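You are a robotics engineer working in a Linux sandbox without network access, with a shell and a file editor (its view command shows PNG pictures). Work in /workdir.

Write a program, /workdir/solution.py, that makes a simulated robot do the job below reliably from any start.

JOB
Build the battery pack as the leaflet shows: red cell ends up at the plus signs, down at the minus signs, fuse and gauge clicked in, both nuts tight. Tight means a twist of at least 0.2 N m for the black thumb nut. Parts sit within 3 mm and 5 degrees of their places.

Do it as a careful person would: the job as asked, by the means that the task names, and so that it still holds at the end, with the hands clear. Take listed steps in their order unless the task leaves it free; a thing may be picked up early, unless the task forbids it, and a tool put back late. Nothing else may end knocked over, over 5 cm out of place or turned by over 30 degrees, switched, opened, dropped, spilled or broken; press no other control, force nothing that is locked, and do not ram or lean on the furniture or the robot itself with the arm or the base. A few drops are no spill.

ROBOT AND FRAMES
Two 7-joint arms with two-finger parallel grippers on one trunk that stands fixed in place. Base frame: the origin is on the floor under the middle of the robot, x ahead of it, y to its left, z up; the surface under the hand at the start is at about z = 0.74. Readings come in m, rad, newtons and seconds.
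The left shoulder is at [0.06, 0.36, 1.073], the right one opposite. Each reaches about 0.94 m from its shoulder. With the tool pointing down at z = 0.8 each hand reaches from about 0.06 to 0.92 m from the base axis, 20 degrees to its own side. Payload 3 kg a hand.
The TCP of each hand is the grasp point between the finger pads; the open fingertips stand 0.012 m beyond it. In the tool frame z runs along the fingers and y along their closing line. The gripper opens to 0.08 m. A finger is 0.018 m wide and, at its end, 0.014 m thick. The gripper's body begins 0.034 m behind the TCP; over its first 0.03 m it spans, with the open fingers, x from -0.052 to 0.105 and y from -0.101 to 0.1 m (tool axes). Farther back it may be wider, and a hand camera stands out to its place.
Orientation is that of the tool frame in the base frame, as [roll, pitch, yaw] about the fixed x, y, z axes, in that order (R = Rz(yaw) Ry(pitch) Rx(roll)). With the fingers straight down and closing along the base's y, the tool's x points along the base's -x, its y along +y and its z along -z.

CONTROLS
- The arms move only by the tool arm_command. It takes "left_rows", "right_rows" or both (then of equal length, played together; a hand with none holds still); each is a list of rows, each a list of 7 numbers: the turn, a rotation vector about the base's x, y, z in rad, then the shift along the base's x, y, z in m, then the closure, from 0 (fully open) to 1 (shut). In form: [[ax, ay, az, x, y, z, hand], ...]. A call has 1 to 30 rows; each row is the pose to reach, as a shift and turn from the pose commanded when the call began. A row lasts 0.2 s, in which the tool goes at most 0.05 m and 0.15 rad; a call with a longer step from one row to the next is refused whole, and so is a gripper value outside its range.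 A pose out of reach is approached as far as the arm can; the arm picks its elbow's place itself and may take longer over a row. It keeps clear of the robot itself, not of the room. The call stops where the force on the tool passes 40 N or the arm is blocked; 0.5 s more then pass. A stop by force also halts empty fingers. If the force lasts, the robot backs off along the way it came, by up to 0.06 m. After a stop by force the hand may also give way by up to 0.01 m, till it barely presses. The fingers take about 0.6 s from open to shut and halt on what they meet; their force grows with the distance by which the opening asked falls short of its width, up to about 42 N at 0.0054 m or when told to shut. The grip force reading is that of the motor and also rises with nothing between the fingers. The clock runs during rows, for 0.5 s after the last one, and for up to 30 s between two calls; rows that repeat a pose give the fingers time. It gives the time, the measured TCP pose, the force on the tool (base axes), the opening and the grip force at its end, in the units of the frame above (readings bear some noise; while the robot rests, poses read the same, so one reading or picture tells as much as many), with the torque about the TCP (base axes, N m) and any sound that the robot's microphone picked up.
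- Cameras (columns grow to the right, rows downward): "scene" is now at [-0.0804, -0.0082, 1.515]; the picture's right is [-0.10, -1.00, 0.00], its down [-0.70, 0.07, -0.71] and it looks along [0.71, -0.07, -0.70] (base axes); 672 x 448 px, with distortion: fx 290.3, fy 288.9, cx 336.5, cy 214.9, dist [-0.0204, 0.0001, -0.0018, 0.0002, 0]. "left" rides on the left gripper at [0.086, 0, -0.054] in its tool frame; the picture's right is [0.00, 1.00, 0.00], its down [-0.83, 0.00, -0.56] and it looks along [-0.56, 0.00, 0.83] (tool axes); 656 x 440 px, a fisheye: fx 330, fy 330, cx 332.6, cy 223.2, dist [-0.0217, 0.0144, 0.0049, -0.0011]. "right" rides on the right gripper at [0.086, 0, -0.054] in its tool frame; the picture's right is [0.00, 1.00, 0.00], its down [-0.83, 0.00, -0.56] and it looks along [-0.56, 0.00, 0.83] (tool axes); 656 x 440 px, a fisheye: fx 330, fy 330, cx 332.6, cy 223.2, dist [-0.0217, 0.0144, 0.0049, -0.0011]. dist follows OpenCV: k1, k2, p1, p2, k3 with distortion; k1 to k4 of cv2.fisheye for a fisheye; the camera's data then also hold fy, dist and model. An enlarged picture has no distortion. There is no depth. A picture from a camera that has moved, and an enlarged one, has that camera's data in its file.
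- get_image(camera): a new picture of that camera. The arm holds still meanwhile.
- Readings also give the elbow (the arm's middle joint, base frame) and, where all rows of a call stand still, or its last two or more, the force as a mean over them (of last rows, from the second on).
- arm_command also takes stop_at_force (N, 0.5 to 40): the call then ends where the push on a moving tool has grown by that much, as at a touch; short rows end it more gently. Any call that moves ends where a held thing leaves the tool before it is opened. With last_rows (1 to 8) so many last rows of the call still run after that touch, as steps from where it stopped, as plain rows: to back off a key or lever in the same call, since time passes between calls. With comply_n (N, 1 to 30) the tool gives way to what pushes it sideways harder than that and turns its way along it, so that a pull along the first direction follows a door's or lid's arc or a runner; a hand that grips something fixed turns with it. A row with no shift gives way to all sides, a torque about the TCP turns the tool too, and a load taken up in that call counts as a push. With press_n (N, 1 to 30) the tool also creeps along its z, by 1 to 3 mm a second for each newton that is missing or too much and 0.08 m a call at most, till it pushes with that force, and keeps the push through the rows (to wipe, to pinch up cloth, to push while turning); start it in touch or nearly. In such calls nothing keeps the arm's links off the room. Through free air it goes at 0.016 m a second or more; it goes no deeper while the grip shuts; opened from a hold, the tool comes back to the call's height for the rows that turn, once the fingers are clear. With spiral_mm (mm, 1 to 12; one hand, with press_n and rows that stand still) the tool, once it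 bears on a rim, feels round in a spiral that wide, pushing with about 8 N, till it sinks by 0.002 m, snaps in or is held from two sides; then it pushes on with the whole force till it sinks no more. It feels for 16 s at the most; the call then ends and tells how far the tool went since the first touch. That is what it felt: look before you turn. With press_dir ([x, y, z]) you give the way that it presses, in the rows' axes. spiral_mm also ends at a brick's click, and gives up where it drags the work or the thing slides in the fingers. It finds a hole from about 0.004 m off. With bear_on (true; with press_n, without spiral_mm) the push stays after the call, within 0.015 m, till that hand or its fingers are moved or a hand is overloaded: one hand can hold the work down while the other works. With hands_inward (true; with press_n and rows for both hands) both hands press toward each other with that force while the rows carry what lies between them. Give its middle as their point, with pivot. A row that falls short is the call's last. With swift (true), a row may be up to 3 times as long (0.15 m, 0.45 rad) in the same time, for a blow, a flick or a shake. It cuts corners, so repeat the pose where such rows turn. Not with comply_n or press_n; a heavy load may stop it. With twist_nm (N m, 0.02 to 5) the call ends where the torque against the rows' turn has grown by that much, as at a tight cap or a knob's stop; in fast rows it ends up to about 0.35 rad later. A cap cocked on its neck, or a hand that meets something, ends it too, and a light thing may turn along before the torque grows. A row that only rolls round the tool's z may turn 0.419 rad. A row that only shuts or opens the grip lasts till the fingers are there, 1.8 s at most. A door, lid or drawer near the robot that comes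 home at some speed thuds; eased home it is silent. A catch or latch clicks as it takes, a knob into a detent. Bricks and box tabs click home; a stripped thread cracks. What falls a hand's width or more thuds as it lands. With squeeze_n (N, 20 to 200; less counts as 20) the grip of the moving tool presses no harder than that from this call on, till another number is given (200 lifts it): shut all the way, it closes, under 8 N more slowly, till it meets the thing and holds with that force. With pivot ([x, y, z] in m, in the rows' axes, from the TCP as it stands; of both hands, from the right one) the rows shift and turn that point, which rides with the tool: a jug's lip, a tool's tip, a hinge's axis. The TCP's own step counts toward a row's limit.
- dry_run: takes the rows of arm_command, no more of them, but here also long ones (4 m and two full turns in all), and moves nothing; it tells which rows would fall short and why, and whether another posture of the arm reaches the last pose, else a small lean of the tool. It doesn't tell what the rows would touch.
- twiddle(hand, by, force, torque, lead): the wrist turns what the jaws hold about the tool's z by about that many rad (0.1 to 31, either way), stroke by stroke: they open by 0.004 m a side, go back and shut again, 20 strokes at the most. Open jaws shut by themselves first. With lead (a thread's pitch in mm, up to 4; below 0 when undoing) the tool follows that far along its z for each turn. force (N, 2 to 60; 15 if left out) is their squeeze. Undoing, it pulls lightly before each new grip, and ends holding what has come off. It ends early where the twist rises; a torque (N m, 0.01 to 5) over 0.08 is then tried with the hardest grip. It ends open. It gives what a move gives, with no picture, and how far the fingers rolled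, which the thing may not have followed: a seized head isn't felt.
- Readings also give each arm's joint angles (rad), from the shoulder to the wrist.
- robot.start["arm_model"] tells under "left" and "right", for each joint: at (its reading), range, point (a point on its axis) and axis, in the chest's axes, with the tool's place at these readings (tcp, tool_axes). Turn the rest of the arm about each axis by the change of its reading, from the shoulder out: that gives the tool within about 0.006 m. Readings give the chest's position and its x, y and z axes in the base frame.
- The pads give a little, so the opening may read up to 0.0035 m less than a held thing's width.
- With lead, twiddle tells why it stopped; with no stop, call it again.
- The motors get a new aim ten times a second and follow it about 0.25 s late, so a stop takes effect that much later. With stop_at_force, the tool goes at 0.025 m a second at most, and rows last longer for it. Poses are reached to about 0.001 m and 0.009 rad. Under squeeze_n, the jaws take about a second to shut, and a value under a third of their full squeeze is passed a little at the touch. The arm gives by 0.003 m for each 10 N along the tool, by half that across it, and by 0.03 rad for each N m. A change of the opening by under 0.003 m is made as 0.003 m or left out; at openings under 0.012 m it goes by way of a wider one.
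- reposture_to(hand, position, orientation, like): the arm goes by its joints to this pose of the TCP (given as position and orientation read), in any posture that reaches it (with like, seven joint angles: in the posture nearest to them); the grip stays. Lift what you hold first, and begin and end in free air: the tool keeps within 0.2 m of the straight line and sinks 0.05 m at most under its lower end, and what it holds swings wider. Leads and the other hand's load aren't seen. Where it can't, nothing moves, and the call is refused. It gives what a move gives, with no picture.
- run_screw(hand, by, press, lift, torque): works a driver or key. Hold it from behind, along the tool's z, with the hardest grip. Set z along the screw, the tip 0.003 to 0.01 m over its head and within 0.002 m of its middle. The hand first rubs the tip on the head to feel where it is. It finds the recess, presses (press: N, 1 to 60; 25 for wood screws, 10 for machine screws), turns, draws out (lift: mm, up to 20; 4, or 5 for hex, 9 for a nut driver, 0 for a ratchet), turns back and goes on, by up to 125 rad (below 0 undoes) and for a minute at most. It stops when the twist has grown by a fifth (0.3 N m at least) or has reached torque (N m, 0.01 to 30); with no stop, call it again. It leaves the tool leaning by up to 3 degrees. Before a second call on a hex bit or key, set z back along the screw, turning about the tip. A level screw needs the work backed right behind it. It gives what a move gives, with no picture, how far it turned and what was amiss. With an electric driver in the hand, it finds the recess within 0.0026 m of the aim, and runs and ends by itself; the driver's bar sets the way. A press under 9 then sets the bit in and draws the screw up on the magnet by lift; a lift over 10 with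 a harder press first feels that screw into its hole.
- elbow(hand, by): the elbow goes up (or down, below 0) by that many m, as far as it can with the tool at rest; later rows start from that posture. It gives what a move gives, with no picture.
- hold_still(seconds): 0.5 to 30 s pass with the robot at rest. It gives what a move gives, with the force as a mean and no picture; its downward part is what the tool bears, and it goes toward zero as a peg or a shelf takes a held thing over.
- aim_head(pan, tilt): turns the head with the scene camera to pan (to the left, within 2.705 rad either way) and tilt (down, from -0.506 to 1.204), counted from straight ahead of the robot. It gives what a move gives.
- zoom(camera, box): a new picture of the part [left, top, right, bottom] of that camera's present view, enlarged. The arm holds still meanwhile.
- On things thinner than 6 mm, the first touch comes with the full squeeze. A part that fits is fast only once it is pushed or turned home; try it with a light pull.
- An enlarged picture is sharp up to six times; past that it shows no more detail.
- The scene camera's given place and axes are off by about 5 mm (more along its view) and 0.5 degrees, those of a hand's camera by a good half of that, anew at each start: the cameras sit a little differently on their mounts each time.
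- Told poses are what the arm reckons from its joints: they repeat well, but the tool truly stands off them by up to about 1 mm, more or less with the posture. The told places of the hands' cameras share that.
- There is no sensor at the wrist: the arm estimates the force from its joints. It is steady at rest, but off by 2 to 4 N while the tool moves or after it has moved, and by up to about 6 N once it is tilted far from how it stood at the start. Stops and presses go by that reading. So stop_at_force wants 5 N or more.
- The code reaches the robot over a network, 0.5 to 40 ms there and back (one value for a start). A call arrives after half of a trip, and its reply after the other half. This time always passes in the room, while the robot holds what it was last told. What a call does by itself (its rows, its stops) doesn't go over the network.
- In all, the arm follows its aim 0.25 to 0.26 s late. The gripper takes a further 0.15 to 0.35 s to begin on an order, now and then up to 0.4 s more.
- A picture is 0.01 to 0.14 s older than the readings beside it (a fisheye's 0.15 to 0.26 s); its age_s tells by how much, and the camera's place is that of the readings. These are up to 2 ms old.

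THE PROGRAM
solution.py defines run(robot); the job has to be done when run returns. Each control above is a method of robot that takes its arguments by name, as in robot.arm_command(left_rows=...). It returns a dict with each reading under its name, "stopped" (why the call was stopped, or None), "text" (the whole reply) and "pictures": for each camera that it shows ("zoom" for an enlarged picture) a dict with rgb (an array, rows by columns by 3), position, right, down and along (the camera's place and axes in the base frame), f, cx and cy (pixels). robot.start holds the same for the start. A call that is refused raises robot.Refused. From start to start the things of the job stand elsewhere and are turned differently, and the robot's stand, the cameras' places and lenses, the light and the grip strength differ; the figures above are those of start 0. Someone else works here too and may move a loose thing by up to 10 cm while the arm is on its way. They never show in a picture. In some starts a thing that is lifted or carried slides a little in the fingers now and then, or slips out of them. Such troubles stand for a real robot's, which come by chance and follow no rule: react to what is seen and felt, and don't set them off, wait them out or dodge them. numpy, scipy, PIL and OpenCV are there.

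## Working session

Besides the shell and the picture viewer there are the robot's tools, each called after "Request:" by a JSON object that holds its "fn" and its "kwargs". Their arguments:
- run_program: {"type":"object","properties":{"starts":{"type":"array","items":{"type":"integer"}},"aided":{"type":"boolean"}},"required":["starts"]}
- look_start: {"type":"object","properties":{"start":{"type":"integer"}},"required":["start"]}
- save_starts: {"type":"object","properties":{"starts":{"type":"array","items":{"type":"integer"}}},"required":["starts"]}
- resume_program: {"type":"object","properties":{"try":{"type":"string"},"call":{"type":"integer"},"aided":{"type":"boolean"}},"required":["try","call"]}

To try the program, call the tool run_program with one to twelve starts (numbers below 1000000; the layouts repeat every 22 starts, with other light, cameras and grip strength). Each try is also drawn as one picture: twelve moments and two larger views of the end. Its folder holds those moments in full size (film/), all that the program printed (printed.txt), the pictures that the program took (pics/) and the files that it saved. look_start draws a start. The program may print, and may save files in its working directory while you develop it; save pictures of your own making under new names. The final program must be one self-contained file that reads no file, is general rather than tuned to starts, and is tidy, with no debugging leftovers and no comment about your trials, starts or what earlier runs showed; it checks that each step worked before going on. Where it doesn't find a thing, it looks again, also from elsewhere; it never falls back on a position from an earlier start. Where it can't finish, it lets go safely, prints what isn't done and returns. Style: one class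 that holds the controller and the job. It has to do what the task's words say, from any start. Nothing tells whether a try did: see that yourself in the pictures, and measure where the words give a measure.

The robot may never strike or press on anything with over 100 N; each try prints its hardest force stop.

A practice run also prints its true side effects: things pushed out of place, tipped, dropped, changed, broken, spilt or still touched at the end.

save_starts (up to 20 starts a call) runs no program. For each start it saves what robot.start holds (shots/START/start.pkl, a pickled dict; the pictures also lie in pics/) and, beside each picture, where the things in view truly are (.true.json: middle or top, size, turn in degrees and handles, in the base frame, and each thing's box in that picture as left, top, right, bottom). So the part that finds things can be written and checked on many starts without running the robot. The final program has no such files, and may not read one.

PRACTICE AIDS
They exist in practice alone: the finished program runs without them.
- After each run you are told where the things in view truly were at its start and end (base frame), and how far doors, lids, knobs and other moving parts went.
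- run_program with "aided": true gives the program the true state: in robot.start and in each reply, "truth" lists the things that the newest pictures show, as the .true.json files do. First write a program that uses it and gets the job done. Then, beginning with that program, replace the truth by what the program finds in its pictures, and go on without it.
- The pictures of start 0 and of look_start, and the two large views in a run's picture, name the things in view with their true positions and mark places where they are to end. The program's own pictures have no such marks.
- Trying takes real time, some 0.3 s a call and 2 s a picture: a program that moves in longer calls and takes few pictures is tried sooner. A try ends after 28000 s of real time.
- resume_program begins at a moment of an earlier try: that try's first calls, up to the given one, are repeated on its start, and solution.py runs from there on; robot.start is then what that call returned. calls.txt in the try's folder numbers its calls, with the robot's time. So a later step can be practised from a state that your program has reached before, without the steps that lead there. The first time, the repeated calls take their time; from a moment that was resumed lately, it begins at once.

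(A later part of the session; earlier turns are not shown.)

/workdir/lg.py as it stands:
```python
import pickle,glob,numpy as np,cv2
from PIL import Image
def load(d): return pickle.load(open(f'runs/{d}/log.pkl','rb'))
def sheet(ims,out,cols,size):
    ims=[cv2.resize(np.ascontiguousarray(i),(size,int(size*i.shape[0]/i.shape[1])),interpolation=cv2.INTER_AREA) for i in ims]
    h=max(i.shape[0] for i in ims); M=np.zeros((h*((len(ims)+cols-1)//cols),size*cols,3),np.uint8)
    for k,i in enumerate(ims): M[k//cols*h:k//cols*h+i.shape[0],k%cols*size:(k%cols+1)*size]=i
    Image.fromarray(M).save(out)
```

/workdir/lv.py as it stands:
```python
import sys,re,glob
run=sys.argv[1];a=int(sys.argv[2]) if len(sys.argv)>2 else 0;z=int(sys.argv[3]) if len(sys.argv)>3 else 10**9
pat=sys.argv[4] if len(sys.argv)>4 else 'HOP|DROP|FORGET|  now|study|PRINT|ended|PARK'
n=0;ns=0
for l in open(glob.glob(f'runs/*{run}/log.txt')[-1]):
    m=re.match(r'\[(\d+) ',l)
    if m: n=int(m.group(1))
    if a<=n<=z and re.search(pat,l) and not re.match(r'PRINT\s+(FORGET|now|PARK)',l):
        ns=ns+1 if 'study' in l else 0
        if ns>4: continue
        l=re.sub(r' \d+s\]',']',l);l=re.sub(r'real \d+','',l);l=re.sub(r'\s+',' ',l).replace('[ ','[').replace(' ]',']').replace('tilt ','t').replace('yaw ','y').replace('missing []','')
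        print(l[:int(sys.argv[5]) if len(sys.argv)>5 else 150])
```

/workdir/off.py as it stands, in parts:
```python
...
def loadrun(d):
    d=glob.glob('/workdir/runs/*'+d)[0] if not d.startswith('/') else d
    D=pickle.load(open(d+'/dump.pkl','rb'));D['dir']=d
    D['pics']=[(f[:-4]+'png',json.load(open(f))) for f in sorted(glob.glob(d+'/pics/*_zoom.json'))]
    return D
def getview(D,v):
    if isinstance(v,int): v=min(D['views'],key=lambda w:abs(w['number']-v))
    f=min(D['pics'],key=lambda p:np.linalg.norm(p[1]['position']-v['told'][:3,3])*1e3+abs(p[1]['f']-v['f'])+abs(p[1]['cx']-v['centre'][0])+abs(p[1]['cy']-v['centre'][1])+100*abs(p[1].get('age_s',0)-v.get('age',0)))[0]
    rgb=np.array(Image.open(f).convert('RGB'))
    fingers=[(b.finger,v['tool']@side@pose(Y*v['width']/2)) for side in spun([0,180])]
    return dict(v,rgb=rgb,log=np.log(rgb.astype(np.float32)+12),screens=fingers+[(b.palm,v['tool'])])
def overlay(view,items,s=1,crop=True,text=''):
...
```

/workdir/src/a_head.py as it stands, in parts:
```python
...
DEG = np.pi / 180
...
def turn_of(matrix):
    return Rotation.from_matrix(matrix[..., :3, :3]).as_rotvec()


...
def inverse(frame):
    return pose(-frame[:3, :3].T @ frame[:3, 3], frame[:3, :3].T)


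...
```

Request:
{"fn": "run_program", "kwargs": {"starts": [66,67,68,69,70,71,72,73,74,75,76]}}

```text
start 66: the program ran to its end; ended at 1299 s after 825 calls; force stops 0; side effects: none; picture: runs/046_start66/film.png
truly, at the start (base frame, m): pack cell middle [0.616, 0.32, 0.78], turned -173.0 degrees; pack cell middle [0.65, 0.281, 0.78], turned -90.0 degrees; pack cell middle [0.65, 0.227, 0.78], turned -90.0 degrees; pack cell middle [0.627, 0.103, 0.78], turned -4.0 degrees; pack cell middle [0.712, 0.335, 0.78], turned -90.0 degrees; pack cell middle [0.754, 0.292, 0.78], turned -77.0 degrees; pack cell middle [0.737, 0.218, 0.78], turned 151.0 degrees; pack cell middle [0.712, 0.173, 0.78], turned -90.0 degrees; cell frame middle [0.836, 0.216, 0.758], turned 178.0 degrees; link plate middle [0.704, -0.047, 0.753], turned 2.0 degrees; link plate middle [0.882, 0.102, 0.753], turned -54.0 degrees; protection board middle [0.607, -0.315, 0.759], turned 58.0 degrees; pack hood middle [0.853, -0.362, 0.764], turned -92.0 degrees; pack fuse middle [0.705, -0.201, 0.751], turned -122.0 degrees; gauge module middle [0.705, -0.426, 0.746], turned 9.0 degrees; black thumb nut middle [0.766, -0.279, 0.756], turned 34.0 degrees
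truly, at the end (base frame, m): pack cell middle [0.788, 0.037, 0.786], turned 127.0 degrees; pack cell middle [0.788, 0.012, 0.786], turned -119.0 degrees; pack cell middle [0.788, -0.036, 0.786], turned -90.0 degrees; pack cell middle [0.764, -0.011, 0.786], turned -19.0 degrees; pack cell middle [0.764, -0.036, 0.786], turned -120.0 degrees; pack cell middle [0.788, -0.012, 0.786], turned -94.0 degrees; pack cell middle [0.764, 0.037, 0.786], turned 61.0 degrees; pack cell middle [0.764, 0.013, 0.786], turned -105.0 degrees; cell frame middle [0.776, 0.001, 0.818], turned 90.0 degrees; link plate middle [0.777, -0.023, 0.824], turned -3.0 degrees; link plate middle [0.777, 0.025, 0.824], turned 0.0 degrees; protection board middle [0.777, 0.0, 0.836], turned -90.0 degrees; pack hood middle [0.776, 0.001, 0.842], turned -90.0 degrees; pack fuse middle [0.766, 0.034, 0.842], turned 90.0 degrees; gauge module middle [0.766, -0.034, 0.842], turned -90.0 degrees; black thumb nut middle [0.776, 0.062, 0.866], turned 82.0 degrees
[293] the link slipped out of the fingers
[486] FORGET gauge [423.9 -70.1  -1.3] tilt 90.0 yaw 98.6
[501]   now gauge [ 434.4 -160.3   -1.3] tilt 90.0 yaw 98.5 missing []
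[821] The pack is built.
[825] real 1713 sim 1299 calls 825 room (0.03, 354) offset [ 1.  -0.6  0.4]

start 67: the program ran to its end; ended at 1499 s after 936 calls; force stops 1, the hardest at 40 N; side effects: none; picture: runs/046_start67/film.png
truly, at the start (base frame, m): pack cell middle [0.603, 0.34, 0.78], turned 26.0 degrees; pack cell middle [0.65, 0.281, 0.78], turned -90.0 degrees; pack cell middle [0.65, 0.227, 0.78], turned -90.0 degrees; pack cell middle [0.61, 0.146, 0.78], turned -67.0 degrees; pack cell middle [0.712, 0.335, 0.78], turned -90.0 degrees; pack cell middle [0.739, 0.291, 0.78], turned 30.0 degrees; pack cell middle [0.712, 0.227, 0.78], turned -90.0 degrees; pack cell middle [0.712, 0.173, 0.78], turned -90.0 degrees; cell frame middle [0.837, 0.181, 0.758], turned 164.0 degrees; link plate middle [0.858, -0.021, 0.753], turned 37.0 degrees; link plate middle [0.683, -0.104, 0.753], turned 75.0 degrees; protection board middle [0.624, -0.332, 0.755], turned 21.0 degrees; pack hood middle [0.828, -0.235, 0.764], turned -90.0 degrees; pack fuse middle [0.854, -0.125, 0.751], turned -153.0 degrees; gauge module middle [0.891, -0.267, 0.754], turned 102.0 degrees; black thumb nut middle [0.738, -0.296, 0.756], turned -90.0 degrees
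truly, at the end (base frame, m): pack cell middle [0.788, 0.037, 0.786], turned -34.0 degrees; pack cell middle [0.788, 0.013, 0.786], turned -121.0 degrees; pack cell middle [0.788, -0.035, 0.786], turned -136.0 degrees; pack cell middle [0.764, -0.011, 0.786], turned -79.0 degrees; pack cell middle [0.764, -0.035, 0.786], turned -120.0 degrees; pack cell middle [0.788, -0.011, 0.786], turned 15.0 degrees; pack cell middle [0.764, 0.037, 0.786], turned 180.0 degrees; pack cell middle [0.764, 0.013, 0.786], turned -105.0 degrees; cell frame middle [0.776, 0.001, 0.818], turned 90.0 degrees; link plate middle [0.776, -0.024, 0.824], turned 90.0 degrees; link plate middle [0.776, 0.025, 0.824], turned 90.0 degrees; protection board middle [0.776, 0.001, 0.836], turned -90.0 degrees; pack hood middle [0.776, 0.001, 0.842], turned -90.0 degrees; pack fuse middle [0.766, 0.035, 0.842], turned 90.0 degrees; gauge module middle [0.765, -0.033, 0.842], turned -90.0 degrees; black thumb nut middle [0.776, -0.061, 0.866], turned -76.0 degrees
[475] FORGET fuse [127.8  81.2   2.6] tilt 90.0 yaw 116.6
[489]   now fuse [144.2  98.7   2.7] tilt 90.0 yaw -167.8 missing []
[932] The pack is built.
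[936] real 2049 sim 1498 calls 936 room (0.056, 495) offset [0.9 0.8 0.4]

start 68: the program ran to its end; ended at 1292 s after 789 calls; force stops 0; side effects: none; picture: runs/046_start68/film.png
truly, at the start (base frame, m): pack cell middle [0.566, 0.337, 0.78], turned -169.0 degrees; pack cell middle [0.6, 0.281, 0.78], turned -90.0 degrees; pack cell middle [0.6, 0.227, 0.78], turned -90.0 degrees; pack cell middle [0.546, 0.16, 0.78], turned 123.0 degrees; pack cell middle [0.662, 0.335, 0.78], turned -90.0 degrees; pack cell middle [0.692, 0.266, 0.78], turned -157.0 degrees; pack cell middle [0.662, 0.227, 0.78], turned -90.0 degrees; pack cell middle [0.662, 0.173, 0.78], turned -90.0 degrees; cell frame middle [0.777, 0.221, 0.758], turned -76.0 degrees; link plate middle [0.612, 0.086, 0.753], turned 83.0 degrees; link plate middle [0.549, -0.088, 0.753], turned -93.0 degrees; protection board middle [0.567, -0.337, 0.755], turned -56.0 degrees; pack hood middle [0.82, -0.349, 0.764], turned 136.0 degrees; pack fuse middle [0.711, -0.201, 0.751], turned 52.0 degrees; gauge module middle [0.699, -0.398, 0.75], turned -127.0 degrees; black thumb nut middle [0.688, -0.296, 0.756], turned -90.0 degrees
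truly, at the end (base frame, m): pack cell middle [0.713, 0.037, 0.786], turned 70.0 degrees; pack cell middle [0.713, -0.035, 0.786], turned -58.0 degrees; pack cell middle [0.737, -0.035, 0.786], turned -104.0 degrees; pack cell middle [0.713, -0.011, 0.786], turned 108.0 degrees; pack cell middle [0.737, 0.013, 0.786], turned -120.0 degrees; pack cell middle [0.737, 0.037, 0.786], turned 158.0 degrees; pack cell middle [0.737, -0.011, 0.786], turned -105.0 degrees; pack cell middle [0.713, 0.013, 0.786], turned -104.0 degrees; cell frame middle [0.725, 0.001, 0.818], turned -90.0 degrees; link plate middle [0.725, 0.025, 0.824], turned 0.0 degrees; link plate middle [0.725, -0.024, 0.824], turned -90.0 degrees; protection board middle [0.725, 0.0, 0.836], turned -90.0 degrees; pack hood middle [0.725, 0.001, 0.842], turned -90.0 degrees; pack fuse middle [0.715, 0.034, 0.842], turned 90.0 degrees; gauge module middle [0.714, -0.034, 0.842], turned -90.0 degrees; black thumb nut middle [0.725, 0.063, 0.866], turned -8.0 degrees
[91] the cell slipped out of the fingers
[95] FORGET cell [-159.8 -179.1  106.6] tilt 0.1 yaw 90.0
[102]   now cell [-159.3 -174.5   32.5] tilt 0.0 yaw 90.0 missing []
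[310] the board slipped out of the fingers
[314] FORGET board [ 262.1 -134.7   85.5] tilt 0.1 yaw 26.7
[319]   now board [ 277.4 -140.9    7.2] tilt 9.4 yaw 27.1 missing []
[785] The pack is built.
[789] real 1699 sim 1292 calls 789 room (0.077, 478) offset [0.3 0.4 0.1]

start 69: the program ran to its end; ended at 1363 s after 848 calls; force stops 0; side effects: none; picture: runs/046_start69/film.png
truly, at the start (base frame, m): pack cell middle [0.522, 0.277, 0.78], turned -146.0 degrees; pack cell middle [0.55, 0.181, 0.78], turned -90.0 degrees; pack cell middle [0.55, 0.127, 0.78], turned -90.0 degrees; pack cell middle [0.516, 0.003, 0.78], turned 99.0 degrees; pack cell middle [0.612, 0.235, 0.78], turned -90.0 degrees; pack cell middle [0.612, 0.181, 0.78], turned -90.0 degrees; pack cell middle [0.647, 0.151, 0.78], turned -114.0 degrees; pack cell middle [0.612, 0.073, 0.78], turned -90.0 degrees; cell frame middle [0.786, 0.169, 0.758], turned -175.0 degrees; link plate middle [0.685, 0.064, 0.753], turned 125.0 degrees; link plate middle [0.541, -0.22, 0.753], turned 106.0 degrees; protection board middle [0.544, -0.401, 0.762], turned 81.0 degrees; pack hood middle [0.728, -0.335, 0.764], turned -90.0 degrees; pack fuse middle [0.6, -0.287, 0.751], turned -169.0 degrees; gauge module middle [0.603, -0.48, 0.754], turned -76.0 degrees; black thumb nut middle [0.72, -0.441, 0.756], turned -146.0 degrees
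truly, at the end (base frame, m): pack cell middle [0.688, -0.064, 0.786], turned 153.0 degrees; pack cell middle [0.663, -0.087, 0.786], turned -104.0 degrees; pack cell middle [0.688, -0.135, 0.786], turned -104.0 degrees; pack cell middle [0.663, -0.063, 0.786], turned 117.0 degrees; pack cell middle [0.687, -0.087, 0.786], turned -105.0 degrees; pack cell middle [0.688, -0.112, 0.786], turned -122.0 degrees; pack cell middle [0.663, -0.111, 0.786], turned -143.0 degrees; pack cell middle [0.664, -0.135, 0.786], turned -44.0 degrees; cell frame middle [0.676, -0.099, 0.818], turned -90.0 degrees; link plate middle [0.676, -0.123, 0.824], turned 90.0 degrees; link plate middle [0.676, -0.076, 0.824], turned 90.0 degrees; protection board middle [0.676, -0.099, 0.836], turned -90.0 degrees; pack hood middle [0.676, -0.099, 0.842], turned -90.0 degrees; pack fuse middle [0.666, -0.065, 0.842], turned 90.0 degrees; gauge module middle [0.665, -0.133, 0.843], turned -90.0 degrees; black thumb nut middle [0.675, -0.161, 0.866], turned -101.0 degrees
[324] FORGET board [ 302.8 -130.5    4.2] tilt 3.3 yaw 170.7
[329]   now board [ 280.9 -153.7    5.6] tilt 12.1 yaw 171.0 missing []
[844] The pack is built.
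[848] real 1822 sim 1362 calls 848 room (0.095, 465) offset [-0.3  0.6 -0.6]

start 70: the program ran to its end; ended at 1714 s after 1062 calls; force stops 0; side effects: none; picture: runs/046_start70/film.png
truly, at the start (base frame, m): pack cell middle [0.663, 0.242, 0.78], turned -137.0 degrees; pack cell middle [0.7, 0.181, 0.78], turned -90.0 degrees; pack cell middle [0.7, 0.127, 0.78], turned -90.0 degrees; pack cell middle [0.655, 0.046, 0.78], turned -78.0 degrees; pack cell middle [0.762, 0.235, 0.78], turned -90.0 degrees; pack cell middle [0.789, 0.185, 0.78], turned -86.0 degrees; pack cell middle [0.796, 0.148, 0.78], turned 97.0 degrees; pack cell middle [0.762, 0.073, 0.78], turned -90.0 degrees; cell frame middle [0.884, 0.157, 0.758], turned -120.0 degrees; link plate middle [0.73, 0.003, 0.753], turned -139.0 degrees; link plate middle [0.908, -0.114, 0.753], turned -23.0 degrees; protection board middle [0.68, -0.326, 0.763], turned -61.0 degrees; pack hood middle [0.922, -0.368, 0.764], turned -6.0 degrees; pack fuse middle [0.822, -0.313, 0.751], turned 72.0 degrees; gauge module middle [0.746, -0.485, 0.754], turned 158.0 degrees; black thumb nut middle [0.843, -0.442, 0.756], turned 25.0 degrees
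truly, at the end (base frame, m): pack cell middle [0.805, -0.067, 0.79], turned -140.0 degrees; pack cell middle [0.814, -0.138, 0.79], turned -165.0 degrees; pack cell middle [0.808, -0.091, 0.79], turned -95.0 degrees; pack cell middle [0.811, -0.114, 0.79], turned -51.0 degrees; pack cell middle [0.837, -0.136, 0.788], turned -114.0 degrees; pack cell middle [0.829, -0.064, 0.788], turned 153.0 degrees; pack cell middle [0.834, -0.112, 0.788], turned 107.0 degrees; pack cell middle [0.832, -0.088, 0.788], turned -95.0 degrees; cell frame middle [0.824, -0.101, 0.821], turned -83.0 degrees; link plate middle [0.821, -0.077, 0.826], turned 6.0 degrees; link plate middle [0.827, -0.125, 0.826], turned 7.0 degrees; protection board middle [0.826, -0.101, 0.838], turned -84.0 degrees; pack hood middle [0.826, -0.101, 0.844], turned -84.0 degrees; pack fuse middle [0.813, -0.069, 0.845], turned 96.0 degrees; gauge module middle [0.819, -0.136, 0.846], turned -84.0 degrees; black thumb nut middle [0.834, -0.162, 0.868], turned 99.0 degrees
[126] the link is not held as it should be
[127] PARK
[145] FORGET link [ -10.8 -119.8    0.7] tilt 0.4 yaw 59.8
[148]   now link [  -9.  -120.1    0. ] tilt 0.0 yaw 91.3 missing []
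[998] the nut does not get tight
[1008] FORGET nut [-61.2   2.1 115.7] tilt 0.6 yaw -30.0
[1057]   now nut [-97.    4.   10.3] tilt 89.5 yaw -39.8 missing []
[1057] Stopped: there is no way to fit the thumb nuts. Not done: thumb nuts.
[1062] real 2376 sim 1714 calls 1062 room (0.041, 118) offset [-0.8 -0.  -0.3]

start 71: the program ran to its end; ended at 1670 s after 1023 calls; force stops 0; side effects: none; picture: runs/046_start71/film.png
truly, at the start (base frame, m): pack cell middle [0.602, 0.25, 0.78], turned 42.0 degrees; pack cell middle [0.65, 0.181, 0.78], turned -90.0 degrees; pack cell middle [0.65, 0.127, 0.78], turned -90.0 degrees; pack cell middle [0.664, 0.015, 0.78], turned 12.0 degrees; pack cell middle [0.712, 0.235, 0.78], turned -90.0 degrees; pack cell middle [0.712, 0.181, 0.78], turned -90.0 degrees; pack cell middle [0.751, 0.162, 0.78], turned 103.0 degrees; pack cell middle [0.712, 0.073, 0.78], turned -90.0 degrees; cell frame middle [0.847, 0.137, 0.758], turned -52.0 degrees; link plate middle [0.642, -0.119, 0.753], turned -19.0 degrees; link plate middle [0.847, -0.161, 0.753], turned -1.0 degrees; protection board middle [0.673, -0.388, 0.763], turned 104.0 degrees; pack hood middle [0.806, -0.416, 0.764], turned -98.0 degrees; pack fuse middle [0.737, -0.225, 0.751], turned 109.0 degrees; gauge module middle [0.707, -0.494, 0.752], turned 42.0 degrees; black thumb nut middle [0.885, -0.378, 0.756], turned 133.0 degrees
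truly, at the end (base frame, m): pack cell middle [0.764, -0.064, 0.786], turned 28.0 degrees; pack cell middle [0.788, -0.135, 0.786], turned 136.0 degrees; pack cell middle [0.788, -0.087, 0.786], turned -120.0 degrees; pack cell middle [0.788, -0.111, 0.786], turned -3.0 degrees; pack cell middle [0.765, -0.135, 0.786], turned -124.0 degrees; pack cell middle [0.764, -0.111, 0.786], turned -136.0 degrees; pack cell middle [0.788, -0.064, 0.786], turned 164.0 degrees; pack cell middle [0.764, -0.087, 0.786], turned -104.0 degrees; cell frame middle [0.777, -0.099, 0.818], turned 90.0 degrees; link plate middle [0.777, -0.123, 0.824], turned 90.0 degrees; link plate middle [0.777, -0.075, 0.824], turned -90.0 degrees; protection board middle [0.777, -0.099, 0.836], turned -90.0 degrees; pack hood middle [0.777, -0.099, 0.842], turned -90.0 degrees; pack fuse middle [0.766, -0.065, 0.842], turned 90.0 degrees; gauge module middle [0.766, -0.133, 0.842], turned -90.0 degrees; black thumb nut middle [0.776, -0.037, 0.866], turned -154.0 degrees
[1020] The pack is built.
[1023] real 2193 sim 1669 calls 1023 room (0.045, 301) offset [ 0.7 -0.2 -0.4]

start 72: the program ran to its end; ended at 1348 s after 831 calls; force stops 0; side effects: none; picture: runs/046_start72/film.png
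truly, at the start (base frame, m): pack cell middle [0.642, 0.262, 0.78], turned -113.0 degrees; pack cell middle [0.65, 0.181, 0.78], turned -90.0 degrees; pack cell middle [0.65, 0.127, 0.78], turned -90.0 degrees; pack cell middle [0.612, 0.092, 0.78], turned 149.0 degrees; pack cell middle [0.712, 0.235, 0.78], turned -90.0 degrees; pack cell middle [0.712, 0.181, 0.78], turned -90.0 degrees; pack cell middle [0.753, 0.123, 0.78], turned 77.0 degrees; pack cell middle [0.712, 0.073, 0.78], turned -90.0 degrees; cell frame middle [0.846, 0.069, 0.758], turned 74.0 degrees; link plate middle [0.67, -0.093, 0.753], turned 119.0 degrees; link plate middle [0.626, 0.002, 0.753], turned -55.0 degrees; protection board middle [0.616, -0.413, 0.76], turned 87.0 degrees; pack hood middle [0.828, -0.335, 0.764], turned -90.0 degrees; pack fuse middle [0.707, -0.227, 0.751], turned 86.0 degrees; gauge module middle [0.871, -0.446, 0.754], turned -117.0 degrees; black thumb nut middle [0.738, -0.396, 0.756], turned -90.0 degrees
truly, at the end (base frame, m): pack cell middle [0.787, -0.065, 0.786], turned -53.0 degrees; pack cell middle [0.763, -0.089, 0.786], turned -104.0 degrees; pack cell middle [0.787, -0.089, 0.786], turned -121.0 degrees; pack cell middle [0.787, -0.113, 0.786], turned 120.0 degrees; pack cell middle [0.763, -0.137, 0.786], turned -121.0 degrees; pack cell middle [0.763, -0.113, 0.786], turned -135.0 degrees; pack cell middle [0.763, -0.065, 0.786], turned 79.0 degrees; pack cell middle [0.787, -0.137, 0.786], turned 175.0 degrees; cell frame middle [0.775, -0.101, 0.818], turned 90.0 degrees; link plate middle [0.775, -0.125, 0.824], turned 180.0 degrees; link plate middle [0.775, -0.077, 0.824], turned 0.0 degrees; protection board middle [0.776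, -0.101, 0.836], turned -90.0 degrees; pack hood middle [0.775, -0.101, 0.842], turned -90.0 degrees; pack fuse middle [0.766, -0.067, 0.842], turned 90.0 degrees; gauge module middle [0.764, -0.135, 0.843], turned -90.0 degrees; black thumb nut middle [0.775, -0.163, 0.866], turned -48.0 degrees
[173] the cell slipped out of the fingers
[177] FORGET cell [-148.5  -52.6  119.8] tilt 0.1 yaw 87.7
[192]   now cell [-176.   -94.5   31.2] tilt 90.0 yaw 88.7 missing []
[827] The pack is built.
[831] real 1783 sim 1348 calls 831 room (0.063, 449) offset [-0.4 -0.2 -0.1]

start 73: the program ran to its end; ended at 1204 s after 752 calls; force stops 0; side effects: none; picture: runs/046_start73/film.png
truly, at the start (base frame, m): pack cell middle [0.51, 0.219, 0.78], turned -70.0 degrees; pack cell middle [0.55, 0.131, 0.78], turned -90.0 degrees; pack cell middle [0.55, 0.077, 0.78], turned -90.0 degrees; pack cell middle [0.52, 0.019, 0.78], turned 129.0 degrees; pack cell middle [0.612, 0.185, 0.78], turned -90.0 degrees; pack cell middle [0.652, 0.103, 0.78], turned -179.0 degrees; pack cell middle [0.64, 0.057, 0.78], turned -162.0 degrees; pack cell middle [0.612, 0.023, 0.78], turned -90.0 degrees; cell frame middle [0.765, 0.117, 0.758], turned -100.0 degrees; link plate middle [0.76, -0.212, 0.753], turned 46.0 degrees; link plate middle [0.595, -0.245, 0.753], turned -175.0 degrees; protection board middle [0.535, -0.374, 0.755], turned -27.0 degrees; pack hood middle [0.807, -0.417, 0.764], turned -175.0 degrees; pack fuse middle [0.709, -0.371, 0.751], turned -56.0 degrees; gauge module middle [0.623, -0.585, 0.746], turned 54.0 degrees; black thumb nut middle [0.644, -0.483, 0.756], turned 82.0 degrees
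truly, at the end (base frame, m): pack cell middle [0.687, -0.114, 0.786], turned -10.0 degrees; pack cell middle [0.686, -0.187, 0.786], turned -103.0 degrees; pack cell middle [0.662, -0.139, 0.786], turned -105.0 degrees; pack cell middle [0.686, -0.163, 0.786], turned 99.0 degrees; pack cell middle [0.686, -0.139, 0.786], turned -120.0 degrees; pack cell middle [0.663, -0.114, 0.786], turned -164.0 degrees; pack cell middle [0.662, -0.162, 0.786], turned -177.0 degrees; pack cell middle [0.663, -0.187, 0.786], turned -45.0 degrees; cell frame middle [0.674, -0.15, 0.818], turned -90.0 degrees; link plate middle [0.674, -0.126, 0.824], turned 0.0 degrees; link plate middle [0.674, -0.174, 0.824], turned -90.0 degrees; protection board middle [0.674, -0.151, 0.836], turned -90.0 degrees; pack hood middle [0.675, -0.151, 0.842], turned -90.0 degrees; pack fuse middle [0.664, -0.117, 0.842], turned 90.0 degrees; gauge module middle [0.663, -0.185, 0.842], turned -90.0 degrees; black thumb nut middle [0.674, -0.213, 0.866], turned 148.0 degrees
[748] The pack is built.
[752] real 1562 sim 1204 calls 752 room (0.039, 339) offset [-1.3 -0.2 -0.2]

start 74: the program ran to its end; ended at 1375 s after 853 calls; force stops 0; side effects: none; picture: runs/046_start74/film.png
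truly, at the start (base frame, m): pack cell middle [0.488, 0.271, 0.78], turned 107.0 degrees; pack cell middle [0.55, 0.231, 0.78], turned -90.0 degrees; pack cell middle [0.55, 0.177, 0.78], turned -90.0 degrees; pack cell middle [0.566, 0.097, 0.78], turned 4.0 degrees; pack cell middle [0.612, 0.285, 0.78], turned -90.0 degrees; pack cell middle [0.612, 0.231, 0.78], turned -90.0 degrees; pack cell middle [0.637, 0.164, 0.78], turned 173.0 degrees; pack cell middle [0.612, 0.123, 0.78], turned -90.0 degrees; cell frame middle [0.708, 0.204, 0.758], turned -90.0 degrees; link plate middle [0.585, 0.033, 0.753], turned -42.0 degrees; link plate middle [0.756, 0.071, 0.753], turned -91.0 degrees; protection board middle [0.532, -0.405, 0.758], turned 68.0 degrees; pack hood middle [0.728, -0.285, 0.764], turned -90.0 degrees; pack fuse middle [0.65, -0.25, 0.751], turned 49.0 degrees; gauge module middle [0.702, -0.393, 0.754], turned 70.0 degrees; black thumb nut middle [0.627, -0.329, 0.756], turned 28.0 degrees
truly, at the end (base frame, m): pack cell middle [0.663, -0.015, 0.786], turned 107.0 degrees; pack cell middle [0.687, -0.038, 0.786], turned -105.0 degrees; pack cell middle [0.687, -0.086, 0.786], turned -105.0 degrees; pack cell middle [0.687, -0.063, 0.786], turned -11.0 degrees; pack cell middle [0.663, -0.087, 0.786], turned -59.0 degrees; pack cell middle [0.686, -0.015, 0.786], turned -135.0 degrees; pack cell middle [0.662, -0.063, 0.786], turned 158.0 degrees; pack cell middle [0.663, -0.039, 0.786], turned -105.0 degrees; cell frame middle [0.675, -0.051, 0.818], turned 90.0 degrees; link plate middle [0.675, -0.027, 0.824], turned 91.0 degrees; link plate middle [0.675, -0.075, 0.824], turned -90.0 degrees; protection board middle [0.675, -0.05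, 0.836], turned -90.0 degrees; pack hood middle [0.675, -0.051, 0.842], turned -90.0 degrees; pack fuse middle [0.665, -0.016, 0.842], turned 90.0 degrees; gauge module middle [0.664, -0.084, 0.843], turned -90.0 degrees; black thumb nut middle [0.675, -0.112, 0.866], turned 54.0 degrees
[333] FORGET fuse [197.7 -26.5   2.7] tilt 90.0 yaw -41.6
[346]   now fuse [189.5 -31.9   2.7] tilt 89.9 yaw 20.2 missing []
[721] FORGET nut [393.4  53.1  -8. ] tilt 0.1 yaw 99.6
[733]   now nut [392.4  52.5  -5.9] tilt 9.4 yaw 103.1 missing []
[847] The pack is built.
[853] real 1882 sim 1374 calls 853 room (0.055, 254) offset [-1.5 -1.2 -0.4]

start 75: the program ran to its end; ended at 1238 s after 763 calls; force stops 0; side effects: none; picture: runs/046_start75/film.png
truly, at the start (base frame, m): pack cell middle [0.543, 0.335, 0.78], turned 180.0 degrees; pack cell middle [0.6, 0.281, 0.78], turned -90.0 degrees; pack cell middle [0.6, 0.227, 0.78], turned -90.0 degrees; pack cell middle [0.599, 0.136, 0.78], turned -152.0 degrees; pack cell middle [0.662, 0.335, 0.78], turned -90.0 degrees; pack cell middle [0.662, 0.281, 0.78], turned -90.0 degrees; pack cell middle [0.662, 0.227, 0.78], turned -90.0 degrees; pack cell middle [0.662, 0.173, 0.78], turned -90.0 degrees; cell frame middle [0.765, 0.196, 0.758], turned 47.0 degrees; link plate middle [0.825, 0.083, 0.753], turned 170.0 degrees; link plate middle [0.589, 0.041, 0.753], turned 61.0 degrees; protection board middle [0.801, -0.379, 0.755], turned 166.0 degrees; pack hood middle [0.575, -0.364, 0.764], turned 75.0 degrees; pack fuse middle [0.691, -0.139, 0.751], turned 114.0 degrees; gauge module middle [0.874, -0.245, 0.751], turned 170.0 degrees; black thumb nut middle [0.698, -0.275, 0.756], turned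 -14.0 degrees
truly, at the end (base frame, m): pack cell middle [0.738, -0.011, 0.786], turned 149.0 degrees; pack cell middle [0.714, -0.036, 0.786], turned -60.0 degrees; pack cell middle [0.737, 0.012, 0.786], turned -105.0 degrees; pack cell middle [0.713, -0.012, 0.786], turned -168.0 degrees; pack cell middle [0.737, -0.036, 0.786], turned -120.0 degrees; pack cell middle [0.714, 0.037, 0.786], turned 150.0 degrees; pack cell middle [0.738, 0.036, 0.786], turned -135.0 degrees; pack cell middle [0.714, 0.012, 0.786], turned -105.0 degrees; cell frame middle [0.726, 0.0, 0.818], turned 89.0 degrees; link plate middle [0.726, 0.024, 0.824], turned 90.0 degrees; link plate middle [0.726, -0.024, 0.824], turned 0.0 degrees; protection board middle [0.726, 0.001, 0.836], turned -91.0 degrees; pack hood middle [0.726, 0.001, 0.842], turned -90.0 degrees; pack fuse middle [0.716, 0.035, 0.842], turned 89.0 degrees; gauge module middle [0.715, -0.033, 0.842], turned -91.0 degrees; black thumb nut middle [0.726, 0.063, 0.866], turned 15.0 degrees
[758] The pack is built.
[763] real 1670 sim 1238 calls 763 room (0.041, 266) offset [-0.4 -1.1  0.6]

start 76: the program ran to its end; ended at 1498 s after 921 calls; force stops 0; side effects: none; picture: runs/046_start76/film.png
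truly, at the start (base frame, m): pack cell middle [0.617, 0.419, 0.78], turned 73.0 degrees; pack cell middle [0.65, 0.331, 0.78], turned -90.0 degrees; pack cell middle [0.65, 0.277, 0.78], turned -90.0 degrees; pack cell middle [0.658, 0.15, 0.78], turned -128.0 degrees; pack cell middle [0.712, 0.385, 0.78], turned -90.0 degrees; pack cell middle [0.712, 0.331, 0.78], turned -90.0 degrees; pack cell middle [0.739, 0.287, 0.78], turned -152.0 degrees; pack cell middle [0.712, 0.223, 0.78], turned -90.0 degrees; cell frame middle [0.806, 0.326, 0.758], turned 95.0 degrees; link plate middle [0.689, 0.048, 0.753], turned -142.0 degrees; link plate middle [0.6, 0.027, 0.753], turned 171.0 degrees; protection board middle [0.655, -0.185, 0.763], turned -90.0 degrees; pack hood middle [0.862, -0.261, 0.764], turned 66.0 degrees; pack fuse middle [0.822, -0.124, 0.751], turned 8.0 degrees; gauge module middle [0.743, -0.349, 0.75], turned 119.0 degrees; black thumb nut middle [0.738, -0.246, 0.756], turned -90.0 degrees
truly, at the end (base frame, m): pack cell middle [0.787, 0.085, 0.786], turned -16.0 degrees; pack cell middle [0.787, 0.013, 0.786], turned 147.0 degrees; pack cell middle [0.787, 0.061, 0.786], turned -90.0 degrees; pack cell middle [0.763, 0.085, 0.786], turned 127.0 degrees; pack cell middle [0.763, 0.061, 0.786], turned -121.0 degrees; pack cell middle [0.763, 0.037, 0.786], turned -120.0 degrees; pack cell middle [0.787, 0.037, 0.786], turned 178.0 degrees; pack cell middle [0.763, 0.013, 0.786], turned -60.0 degrees; cell frame middle [0.775, 0.049, 0.818], turned 90.0 degrees; link plate middle [0.776, 0.025, 0.824], turned -180.0 degrees; link plate middle [0.776, 0.073, 0.824], turned -180.0 degrees; protection board middle [0.776, 0.049, 0.836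], turned -90.0 degrees; pack hood middle [0.775, 0.049, 0.842], turned -90.0 degrees; pack fuse middle [0.766, 0.083, 0.842], turned 90.0 degrees; gauge module middle [0.765, 0.015, 0.842], turned -90.0 degrees; black thumb nut middle [0.775, 0.111, 0.866], turned -9.0 degrees
[178] the cell slipped out of the fingers
[190] FORGET cell [-246.2 -112.5  107.6] tilt 0.1 yaw 91.4
[200]   now cell [-315.8  -94.9   31.2] tilt 90.0 yaw -41.2 missing []
[488] no way for the left hand
[585] the hood slipped out of the fingers
[589] FORGET hood [130.4 -69.5  79.6] tilt 2.9 yaw 80.7
[591]   now hood [145.4 -56.4   5.2] tilt 9.2 yaw 86.9 missing []
[604] the hood slipped out of the fingers
[608] FORGET hood [140.2 -57.1  81.8] tilt 8.8 yaw 84.4
[616]   now hood [143.4 -56.5   4.3] tilt 8.4 yaw -90.9 missing []
[918] The pack is built.
[921] real 2041 sim 1498 calls 921 room (0.091, 397) offset [-0.8 -1.6 -0.6]
```

```bash
cd /workdir && python lv.py 046_start70 760 1060 'HOP|FORGET|PRINT|ended|strokes|fit holder|lower|locate|grip|reply' 900 | head -50; echo; grep -n -B12 -A6 "force" runs/046_start67/log.txt | cut -c1-260 | head -50
```

```text
[761] lower STOP short 3.16 xy [-0. 0.] F [-0.4 1.4 -0.6] 
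[834] reply: the torque grew by the amount asked {} 
[838] reply: the torque grew by the amount asked {} 
[842] reply: the torque grew by the amount asked {} 
[843] strokes 0.01(3,1) 0.02(5,0) 0.10(1,1) 0.03(4,2) 0.02(3,-1) -0.01(2,-1) 0.02(4,-1) 0.09(3,2) -0.08(4,-1) 0.01(1,-0) 0.01(5,-1) 0.11(3,-2) 0.07(2,0) 0.09(3,-2) 0.14(3,-1) 0.09(3,-3) 0.07(1,-2) 0.21(2,-2) 0.07(0,-2)!19 0.34(2,-1)!1 0.04(1,-2)!1 
[846] locate v 846 0.68 [62.7 1. 110.1] t0.5 y159.0 off 0.67 
[846] ended [62.7 1. 110.1] t0.5 y159.0 built 
[846] HOP nut right goal cost 1.73 lean 30 30 from [418.4 -147.3 -8.] t0.0 y110.7 
[852] lower short 0.03 xy [-0.4 0.3] F [1.3 1.1 -1.6] 
[853] lower short 0.13 xy [-0.2 0.] F [1.9 0.7 -1.4] 
[859] grip nut v 859 best 0.72 n 15 moved [0. -0.2 0.4] [-0.4 3.6 0.3] 
[859] fit holder v 859 0.98 moved [0.5 0.2 0.] [0. 0. -0.] 
[861] lower STOP short 5.96 xy [-0.1 0.3] F [-0.8 1.8 0.1] 
[882] reply: the torque grew by the amount asked {} 
[886] reply: the torque grew by the amount asked {} 
[890] reply: the torque grew by the amount asked {} 
[894] reply: the torque grew by the amount asked {} 
[898] reply: the torque grew by the amount asked {} 
[902] reply: the torque grew by the amount asked {} 
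[906] reply: the torque grew by the amount asked {} 
[910] reply: the torque grew by the amount asked {} 
[914] reply: the torque grew by the amount asked {} 
[918] reply: the torque grew by the amount asked {} 
[922] reply: the torque grew by the amount asked {} 
[938] reply: the torque grew by the amount asked {} 
[954] reply: the torque grew by the amount asked {} 
[962] reply: the torque grew by the amount asked {} 
[970] reply: the torque grew by the amount asked {} 
[974] reply: the torque grew by the amount asked {} 
[994] reply: the torque grew by the amount asked {} 
[998] strokes 0.23(3,-9) 0.05(3,2) 0.07(3,5) 0.05(2,6) 0.20(5,6) 0.15(3,-1)!4 0.18(3,-0)!7 0.14(3,-2)!7 0.13(1,0)!6 -0.02(1,0)!4 0.14(1,-1)!4 0.07(1,-2)!7 0.10(2,-3)!7 0.07(2,-0)!1 0.15(1,2)!6 0.22(2,-1)!7 -0.02(4,2) 0.18(3,4) 0.17(5,10) 0.16(3,1)!59 0.25(4,-1) 0.14(4,2) 0.13(3,-1) 0.24(1,-3)!83 0.24(3,0) 0.08(2,-2)!54 0.10(3,1) 0.18(2,-2)!50 0.03(1,-1)!85 0.17(3,-1) 0.05(4,4) 0.11(2,-1) 0.09(2,-2) 0.14(2,-2)!86 
PRINT the nut does not get tight 
[1000] locate v 1000 0.21 [-58.5 1.5 115.5] t2.3 y-29.8 off 2.49 
[1008] locate v 1004 1008 0.14 [-60.2 2.7 113.4] t4.4 y-20.9 off 2.41 
[1008] FORGET nut [-61.2 2.1 115.7] t0.6 y-30.0 
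[1057] ended [-61.2 2.1 115.7] t0.6 y-30.0 
PRINT Stopped: there is no way to fit the thumb nuts. Not done: thumb nuts. 

32-[131 204s] HOP holder left goal  cost 0.01 lean 0 0 from [ -79.8 -109.5    0.1] tilt 0.0 yaw -59.8 real 368
33-[135 214s]   elbow right 4.57 [ 0.2 -0.4 -0.2  2.7 -0.   0.8 -0.1] tool moved 0.76
34-[140 221s]     fit holder v 140 0.88 moved [-0.4 -0.1 -0.4] [-0.1  0.  -0. ]
35-[140 221s]     fit holder v 140 0.87 moved [ 0.  -0.1 -0.1] [-0.1 -0.   0. ]
36-[142 224s]   lower  short 0.19 xy [ 0.4 -0.5] F [0.4 1.  1.9]
37-[143 225s]   lower  short 0.29 xy [ 0.5 -0.6] F [0.6 0.9 1.5]
38-[144 226s]   jaws 0.00 -> 5.70
39-[149 232s]   grip holder v 149 best 0.80 n 1 moved [ 0.1 -0.1 -0.3] [-0.2  0.1 -0. ]
40-[151 235s]   lower STOP short 7.46 xy [-0.1  0.5] F [ 2.  -0.7 -0.9]
41-[152 236s]   jaws 13.80 -> 13.50
42-[156 243s]   jaws 0.00 -> 0.00
43-[158 249s]   lower  short 4.64 xy [ 0.7 -0.5] F [0.8 1.2 7.5]
44:[159 253s]   reply: the force on the tool passed its limit at 40 N (the readings are from after the stop) {}
45-[161 255s]   jaws 13.80 -> 14.10
46-[163 256s]   locate v 163 0.91 [0.2 0.1 1.6] tilt 3.5 yaw 0.3 off 3.79
47-[172 267s]   locate v 168 172 0.80 [0.4 0.4 1.9] tilt 3.6 yaw 0.3 off 3.72
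48-[172 267s]   ended [0.4 0.4 1.9] tilt 3.6 yaw 0.3 
49-[172 267s] STATE 172 
50-[172 267s] HOP holder right goal  cost 0.03 lean 4 0 from [0.4 0.4 1.9] tilt 3.6 yaw 0.3 real 414
```

```bash
cd /workdir && python lv.py 046_start70 90 200 '.' 200 | head -70; grep -h "wrist" runs/046_*/log.txt | head
```

```text
[91] study gauge [388.8 -79.7 5.2] t88.9 y-111.1 0.55 
[91] STATE 91 
[91] HOP holder right stage cost 3.12 lean 7 7 from [0. 0. 0.] t0.0 y0.0 
[94] fit holder v 94 0.79 moved [0.1 -0.8 -1.3] [-0.1 -0. -0.1] 
[94] fit holder v 94 0.78 moved [0.3 0.2 -0.2] [0.1 -0.1 0.1] 
[96] lower short 0.09 xy [-0. -1.] F [0.1 2.4 -1.7] 
[97] lower short 0.19 xy [-0. -0.8] F [0. 2.3 -2.7] 
[98] jaws 0.00 -> 5.60 
[105] grip holder v 105 best 0.76 n 1 moved [0.3 -0.1 -0.7] [0.2 -0.2 0.1] 
[107] lower STOP short 3.54 xy [0.5 -0.9] F [-0.2 1.3 -4.9] 
[108] jaws 13.80 -> 13.70 
[110] locate v 110 0.75 [310.7 -59.5 -0.2] t0.1 y120.0 off 0.97 
[110] ended [310.8 -59.4 0.1] t0.0 y120.0 
[110] STATE 110 
[110] HOP link right stage rough cost 5.47 lean 42 42 from [14.8 83.1 0.] t0.0 y157.1 
[115] fit link v 115 0.85 moved [0.3 1. 0.1] [-0. 0. -0.1] 
[117] lower short -0.22 xy [-0.4 0.3] F [-0.7 -0.5 0.6] 
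[118] lower short 0.28 xy [0.5 0.1] F [0.3 -1.5 1.8] 
[119] jaws 0.00 -> 22.90 
[126] grip link v 126 best 0.18 n 35 moved [0. 0. 0.] [0. 0. 0.] 
PRINT the link is not held as it should be 
[127] PARK 
[131] lower STOP short 17.59 xy [0.3 0.8] F [-0.1 1.7 -0.5] 
[132] jaws 25.40 -> 25.50 
[133] jaws 25.50 -> 25.50 
[135] locate v 135 0.09 [-11.6 -120.2 0.8] t2.1 y60.6 off 0.85 
[143] elbow right 13.53 [0.8 0.7 -0.4 1.7 0.1 0.8 1.2] tool moved 0.54 
[145] locate v 139 145 0.11 [-11.2 -118.7 1.] t3.0 y62.4 off 1.01 
[145] FORGET link [-10.8 -119.8 0.7] t0.4 y59.8 
[148] now link [-9. -120.1 0.] t0.0 y91.3  
[148] ended [-10.8 -119.8 0.7] t0.4 y59.8 
[148] STATE 148 
[148] HOP holder right goal cost 0.06 lean 7 7 from [310.8 -59.4 0.1] t0.0 y120.0 
[153] fit holder v 153 0.77 moved [-0.1 0.2 -0.4] [0.1 0.1 -0.] 
[153] fit holder v 153 0.76 moved [-0.2 0.1 -0.2] [0. 0.1 0.1] 
[155] lower short -0.15 xy [0. 0.1] F [0.2 2.1 -2.6] 
[156] lower short -0.25 xy [0. 0.3] F [0.5 1.4 -1.9] 
[157] jaws 0.00 -> 5.60 
[164] grip holder v 164 best 0.78 n 1 moved [-0.3 -1.1 0.7] [0.3 0.2 -0.2] 
[166] lower STOP short 3.07 xy [-0.1 -0.2] F [-0.9 2.2 -3.6] 
[167] jaws 13.80 -> 13.70 
[171] jaws 0.00 -> 0.00 
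[173] lower STOP short 7.31 xy [-0.2 0.4] F [1.1 0.7 0.7] 
[176] jaws 13.80 -> 14.10 
[178] locate v 178 0.82 [0. 0.8 -0.5] t0.1 y-0.1 off 0.95 
[178] ended [0. 0.8 -0.5] t0.1 y-0.1 built 
[178] STATE 178 
[178] HOP cell right goal cost 0.03 lean 7 7 from [-146.8 -170.3 32.5] t0.0 y90.0 
[181] fit cell v 181 0.73 moved [-0.4 -1.9 -0.] [-0. -0. 0.] 
[183] lower short 0.57 xy [-0.1 0.5] F [-0.7 3. -1.3] 
[184] lower short 0.07 xy [-0.1 0.7] F [-1.1 2.1 -1.4] 
[185] jaws 0.00 -> 17.40 
[189] grip cell v 189 best 0.62 n 15 moved [-0.4 -0.8 0.3] [-0.3 -0.2 0.1] 
[189] fit holder v 189 0.85 moved [0.1 0. 0.2] [-0. 0.1 -0.1] 
[191] lower short 0.31 xy [0. -0.1] F [0.5 1.1 -0.2] 
[192] jaws 26.40 -> 26.60 
[194] locate v 194 0.81 [12.3 -11.5 38.2] t0.2 y120.0 off 0.48 
[194] ended [12.3 -11.5 38.2] t0.2 y120.0 built 
[194] STATE 194 
[194] HOP cell right goal cost 0.26 lean 22 22 from [-342.6 -163.4 32.5] t0.0 y90.0 
[198] fit cell v 198 0.46 moved [0.5 -2.1 -0.] [-0. -0. 0.] 
[198] fit cell v 198 0.80 moved [1.6 -0.7 -1.1] [0.1 0. 0.] 
[200] lower short 0.38 xy [0.2 -0.7] F [-1.1 1.8 0.5] 
```

```bash
cd /workdir && cat > w7.py <<'E'
exec(open('off.py').read())
D=loadrun('046_start70');v=getview(D,859);F=[f for f in D['fits'] if f['view']==[859] and f['kind']=='nut']
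for f in F: 
    d=inverse(v['tool'])@f['place']@inverse(F[0]['start'])@v['tool'];print(round(f['share'],2),d[:3,3]*1e3,turn_of(d)/DEG)
best=max(F,key=lambda f:f['share'])
ims=[overlay(v,[('nut',F[0]['start'])],3,text='expected'),overlay(v,[('nut',best['place'])],3,text='best')]
D2=loadrun('046_start67');ims+=[overlay(getview(D2,163),[],1,text='67:163'),overlay(getview(D,1000),[],1,text='70:1000')]
sheet(ims,'v/a.png',2,560)
E
OMP_NUM_THREADS=1 python w7.py; grep -h "grip nut" runs/04[06]_*/log.txt | cut -c1-120; grep -h -A3 "grip nut" runs/04[06]_*/log.txt | grep -o "STOP short [0-9.]*" | awk '{printf $3" "}'
```

```text
0.68 [-1.74 -0.21  1.06] [-0.4   1.07  0.17]
0.58 [ 0.2  -0.44  0.43] [ 0.3   2.25 -0.11]
0.67 [-2.27 -0.1   1.46] [-0.37  0.87  0.19]
0.68 [-1.11 -0.35  0.58] [-0.45  1.35  0.25]
0.65 [ 1.68 -0.84 -1.56] [-0.02  2.59 -0.03]
0.68 [-1.73 -0.23  1.06] [-0.5   1.08  0.3 ]
0.72 [-1.   -0.36  0.88] [-0.39  3.63  0.33]
0.39 [ 3.45 -0.68  1.35] [ -0.13 -10.03   0.1 ]
0.66 [-2.45 -0.08  1.61] [-0.46  0.76  0.23]
0.29 [-0.15 -0.    5.34] [-0.04 -6.79 -0.08]
0.29 [ 2.69 -0.47  2.9 ] [ 0.   -4.54  0.07]
0.49 [-3.45  0.35  3.29] [0.02 0.59 0.  ]
0.04 [-0.29  0.24 10.07] [-0.03 -0.58 -0.  ]
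0.15 [ 3.27 -0.32 11.19] [-0.08 -0.94  0.08]
0.25 [-4.28  1.23 10.41] [-0.49 -0.32  0.13]
[591 855s]   grip nut v 591 best 0.61 n 15 moved [-0.2 -0.4 -0.4] [-0.1 -0.2 -0. ]
[696 1086s]   grip nut v 696 best 0.76 n 3 moved [-0.5 -0.1 -1.5] [-0.  -1.4  0.2]
[649 945s]   grip nut v 649 best 0.56 n 15 moved [-0.3  0.  -0.4] [ 0.2  0.1 -0.2]
[751 1175s]   grip nut v 751 best 0.72 n 15 moved [ 1.3 -0.7 -1. ] [ 0.1 -2.1  0.3]
[734 1054s]   grip nut v 734 best 0.62 n 15 moved [-1.2  0.3 -0.3] [0.1 0.2 0.2]
[840 1287s]   grip nut v 840 best 0.60 n 15 moved [-1.3  0.4  0.2] [ 0.1 -0.3  0. ]
[602 835s]   grip nut v 602 best 0.60 n 15 moved [-0.4 -0.4  0.4] [ 0.1 -0.  -0.2]
[704 1061s]   grip nut v 704 best 0.62 n 15 moved [ 0.2 -0.7  0.2] [-0.4 -0.2  0.6]
[810 1145s]   grip nut v 810 best 0.59 n 15 moved [-0.1 -0.5 -0.4] [ 0.1 -0.1 -0.1]
[913 1372s]   grip nut v 913 best 0.68 n 15 moved [-0.5 -0.2  0.6] [-0.3 -0.2  0.1]
[583 824s]   grip nut v 583 best 0.61 n 15 moved [ 1.7 -0.4 -1.2] [ 0.   0.  -0.1]
[701 1075s]   grip nut v 701 best 0.61 n 15 moved [ 1.3 -0.6 -0.5] [ 0.   0.3 -0.3]
[531 742s]   grip nut v 531 best 0.56 n 15 moved [-1.3  0.4  0.2] [-0.   0.1  0. ]
[636 976s]   grip nut v 636 best 0.58 n 15 moved [-1.1  0.3  0.1] [-0.   0.1  0.2]
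[579 821s]   grip nut v 579 best 0.55 n 15 moved [ 0.  -0.  -0.7] [ 0.   0.2 -0. ]
[712 1097s]   grip nut v 712 best 0.66 n 15 moved [-0.4 -0.1 -0.2] [ 0.4  0.2 -0.3]
[639 911s]   grip nut v 639 best 0.62 n 15 moved [-0.3  0.2 -0.8] [-0.1  0.1  0.1]
[742 1143s]   grip nut v 742 best 0.58 n 15 moved [-1.1  0.2  0.1] [ 0.1 -0.3  0.2]
[765 1172s]   grip nut v 765 best 0.62 n 15 moved [-0.4  0.1 -0.4] [ 0.4 -0.1 -0. ]
[633 867s]   grip nut v 633 best 0.63 n 15 moved [ 1.  -0.3 -0.6] [ 0.1 -0.1  0.1]
[734 1081s]   grip nut v 734 best 0.74 n 1 moved [-0.3 -0.4 -0.1] [-0. -1. -0.]
[740 1051s]   grip nut v 740 best 0.58 n 15 moved [-0.1 -0.5  0.4] [-0.1 -0.3  0. ]
[841 1283s]   grip nut v 841 best 0.76 n 1 moved [ 1.3 -0.4 -1.1] [-0.2 -0.7  0.1]
[591 834s]   grip nut v 591 best 0.61 n 15 moved [-0.3 -0.7 -0.4] [-0. -0. -0.]
[698 1074s]   grip nut v 698 best 0.65 n 15 moved [-0.6 -0.4 -0.1] [-0.1 -0.   0.2]
[651 915s]   grip nut v 651 best 0.54 n 15 moved [ 0.6 -0.1 -1. ] [-0.5  0.3 -0.1]
[753 1139s]   grip nut v 753 best 0.61 n 15 moved [ 0.1 -0.5 -0.8] [-0.1  0.2  0.7]
[759 1096s]   grip nut v 759 best 0.61 n 15 moved [ 0.5 -0.5  0.2] [-0.  -0.1 -0.1]
[859 1333s]   grip nut v 859 best 0.72 n 15 moved [ 0.  -0.2  0.4] [-0.4  3.6  0.3]
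[827 1208s]   grip nut v 827 best 0.61 n 15 moved [ 1.  -0.2 -0.5] [ 0.1  0.1 -0. ]
[929 1443s]   grip nut v 929 best 0.68 n 15 moved [ 1.3 -0.  -1.2] [ 0.1 -0.2  0.4]
[639 895s]   grip nut v 639 best 0.57 n 15 moved [-0.9  1.  -0.1] [-0.3 -0.2  0.1]
[740 1124s]   grip nut v 740 best 0.59 n 15 moved [-1.3  1.1 -0.6] [-0.3 -0.3 -0.2]
[548 751s]   grip nut v 548 best 0.61 n 15 moved [-0.6  0.5 -1.4] [-0.1  0.1  0.1]
[653 980s]   grip nut v 653 best 0.62 n 15 moved [-0.5  0.4 -1. ] [-0.1  0.1 -0. ]
[625 874s]   grip nut v 625 best 0.58 n 15 moved [-2.1  0.5 -0.6] [-0.4  0.2 -0.1]
[748 1127s]   grip nut v 748 best 0.62 n 15 moved [-1.1 -0.2 -0.8] [1.8 1.9 0.4]
[571 789s]   grip nut v 571 best 0.60 n 15 moved [-0.2 -0.6 -0.3] [-0.2 -0.3  0.1]
[671 1016s]   grip nut v 671 best 0.60 n 15 moved [ 0.2 -0.3 -0.6] [-0.   0.   0.2]
[662 926s]   grip nut v 662 best 0.65 n 15 moved [-0.1 -0.  -0.8] [-0.5 -0.  -0.1]
[781 1203s]   grip nut v 781 best 0.60 n 15 moved [ 0.5  0.4 -0.8] [-0.3 -0.3  0.1]
[803 1233s]   grip nut v 803 best 0.62 n 15 moved [-1.1  0.2  0. ] [ 0.3  0.  -0. ]
2.91 4.66 4.45 4.17 3.48 2.68 2.87 2.27 3.16 3.18 3.51 3.03 2.76 3.71 3.36 3.45 3.78 2.82 3.55 3.27 3.25 3.59 3.47 2.98 3.37 3.45 3.16 5.96 3.39 3.47 3.24 2.99 4.32 3.66 3.57 3.32 3.07 2.84 3.24 4.60 2.79 
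```

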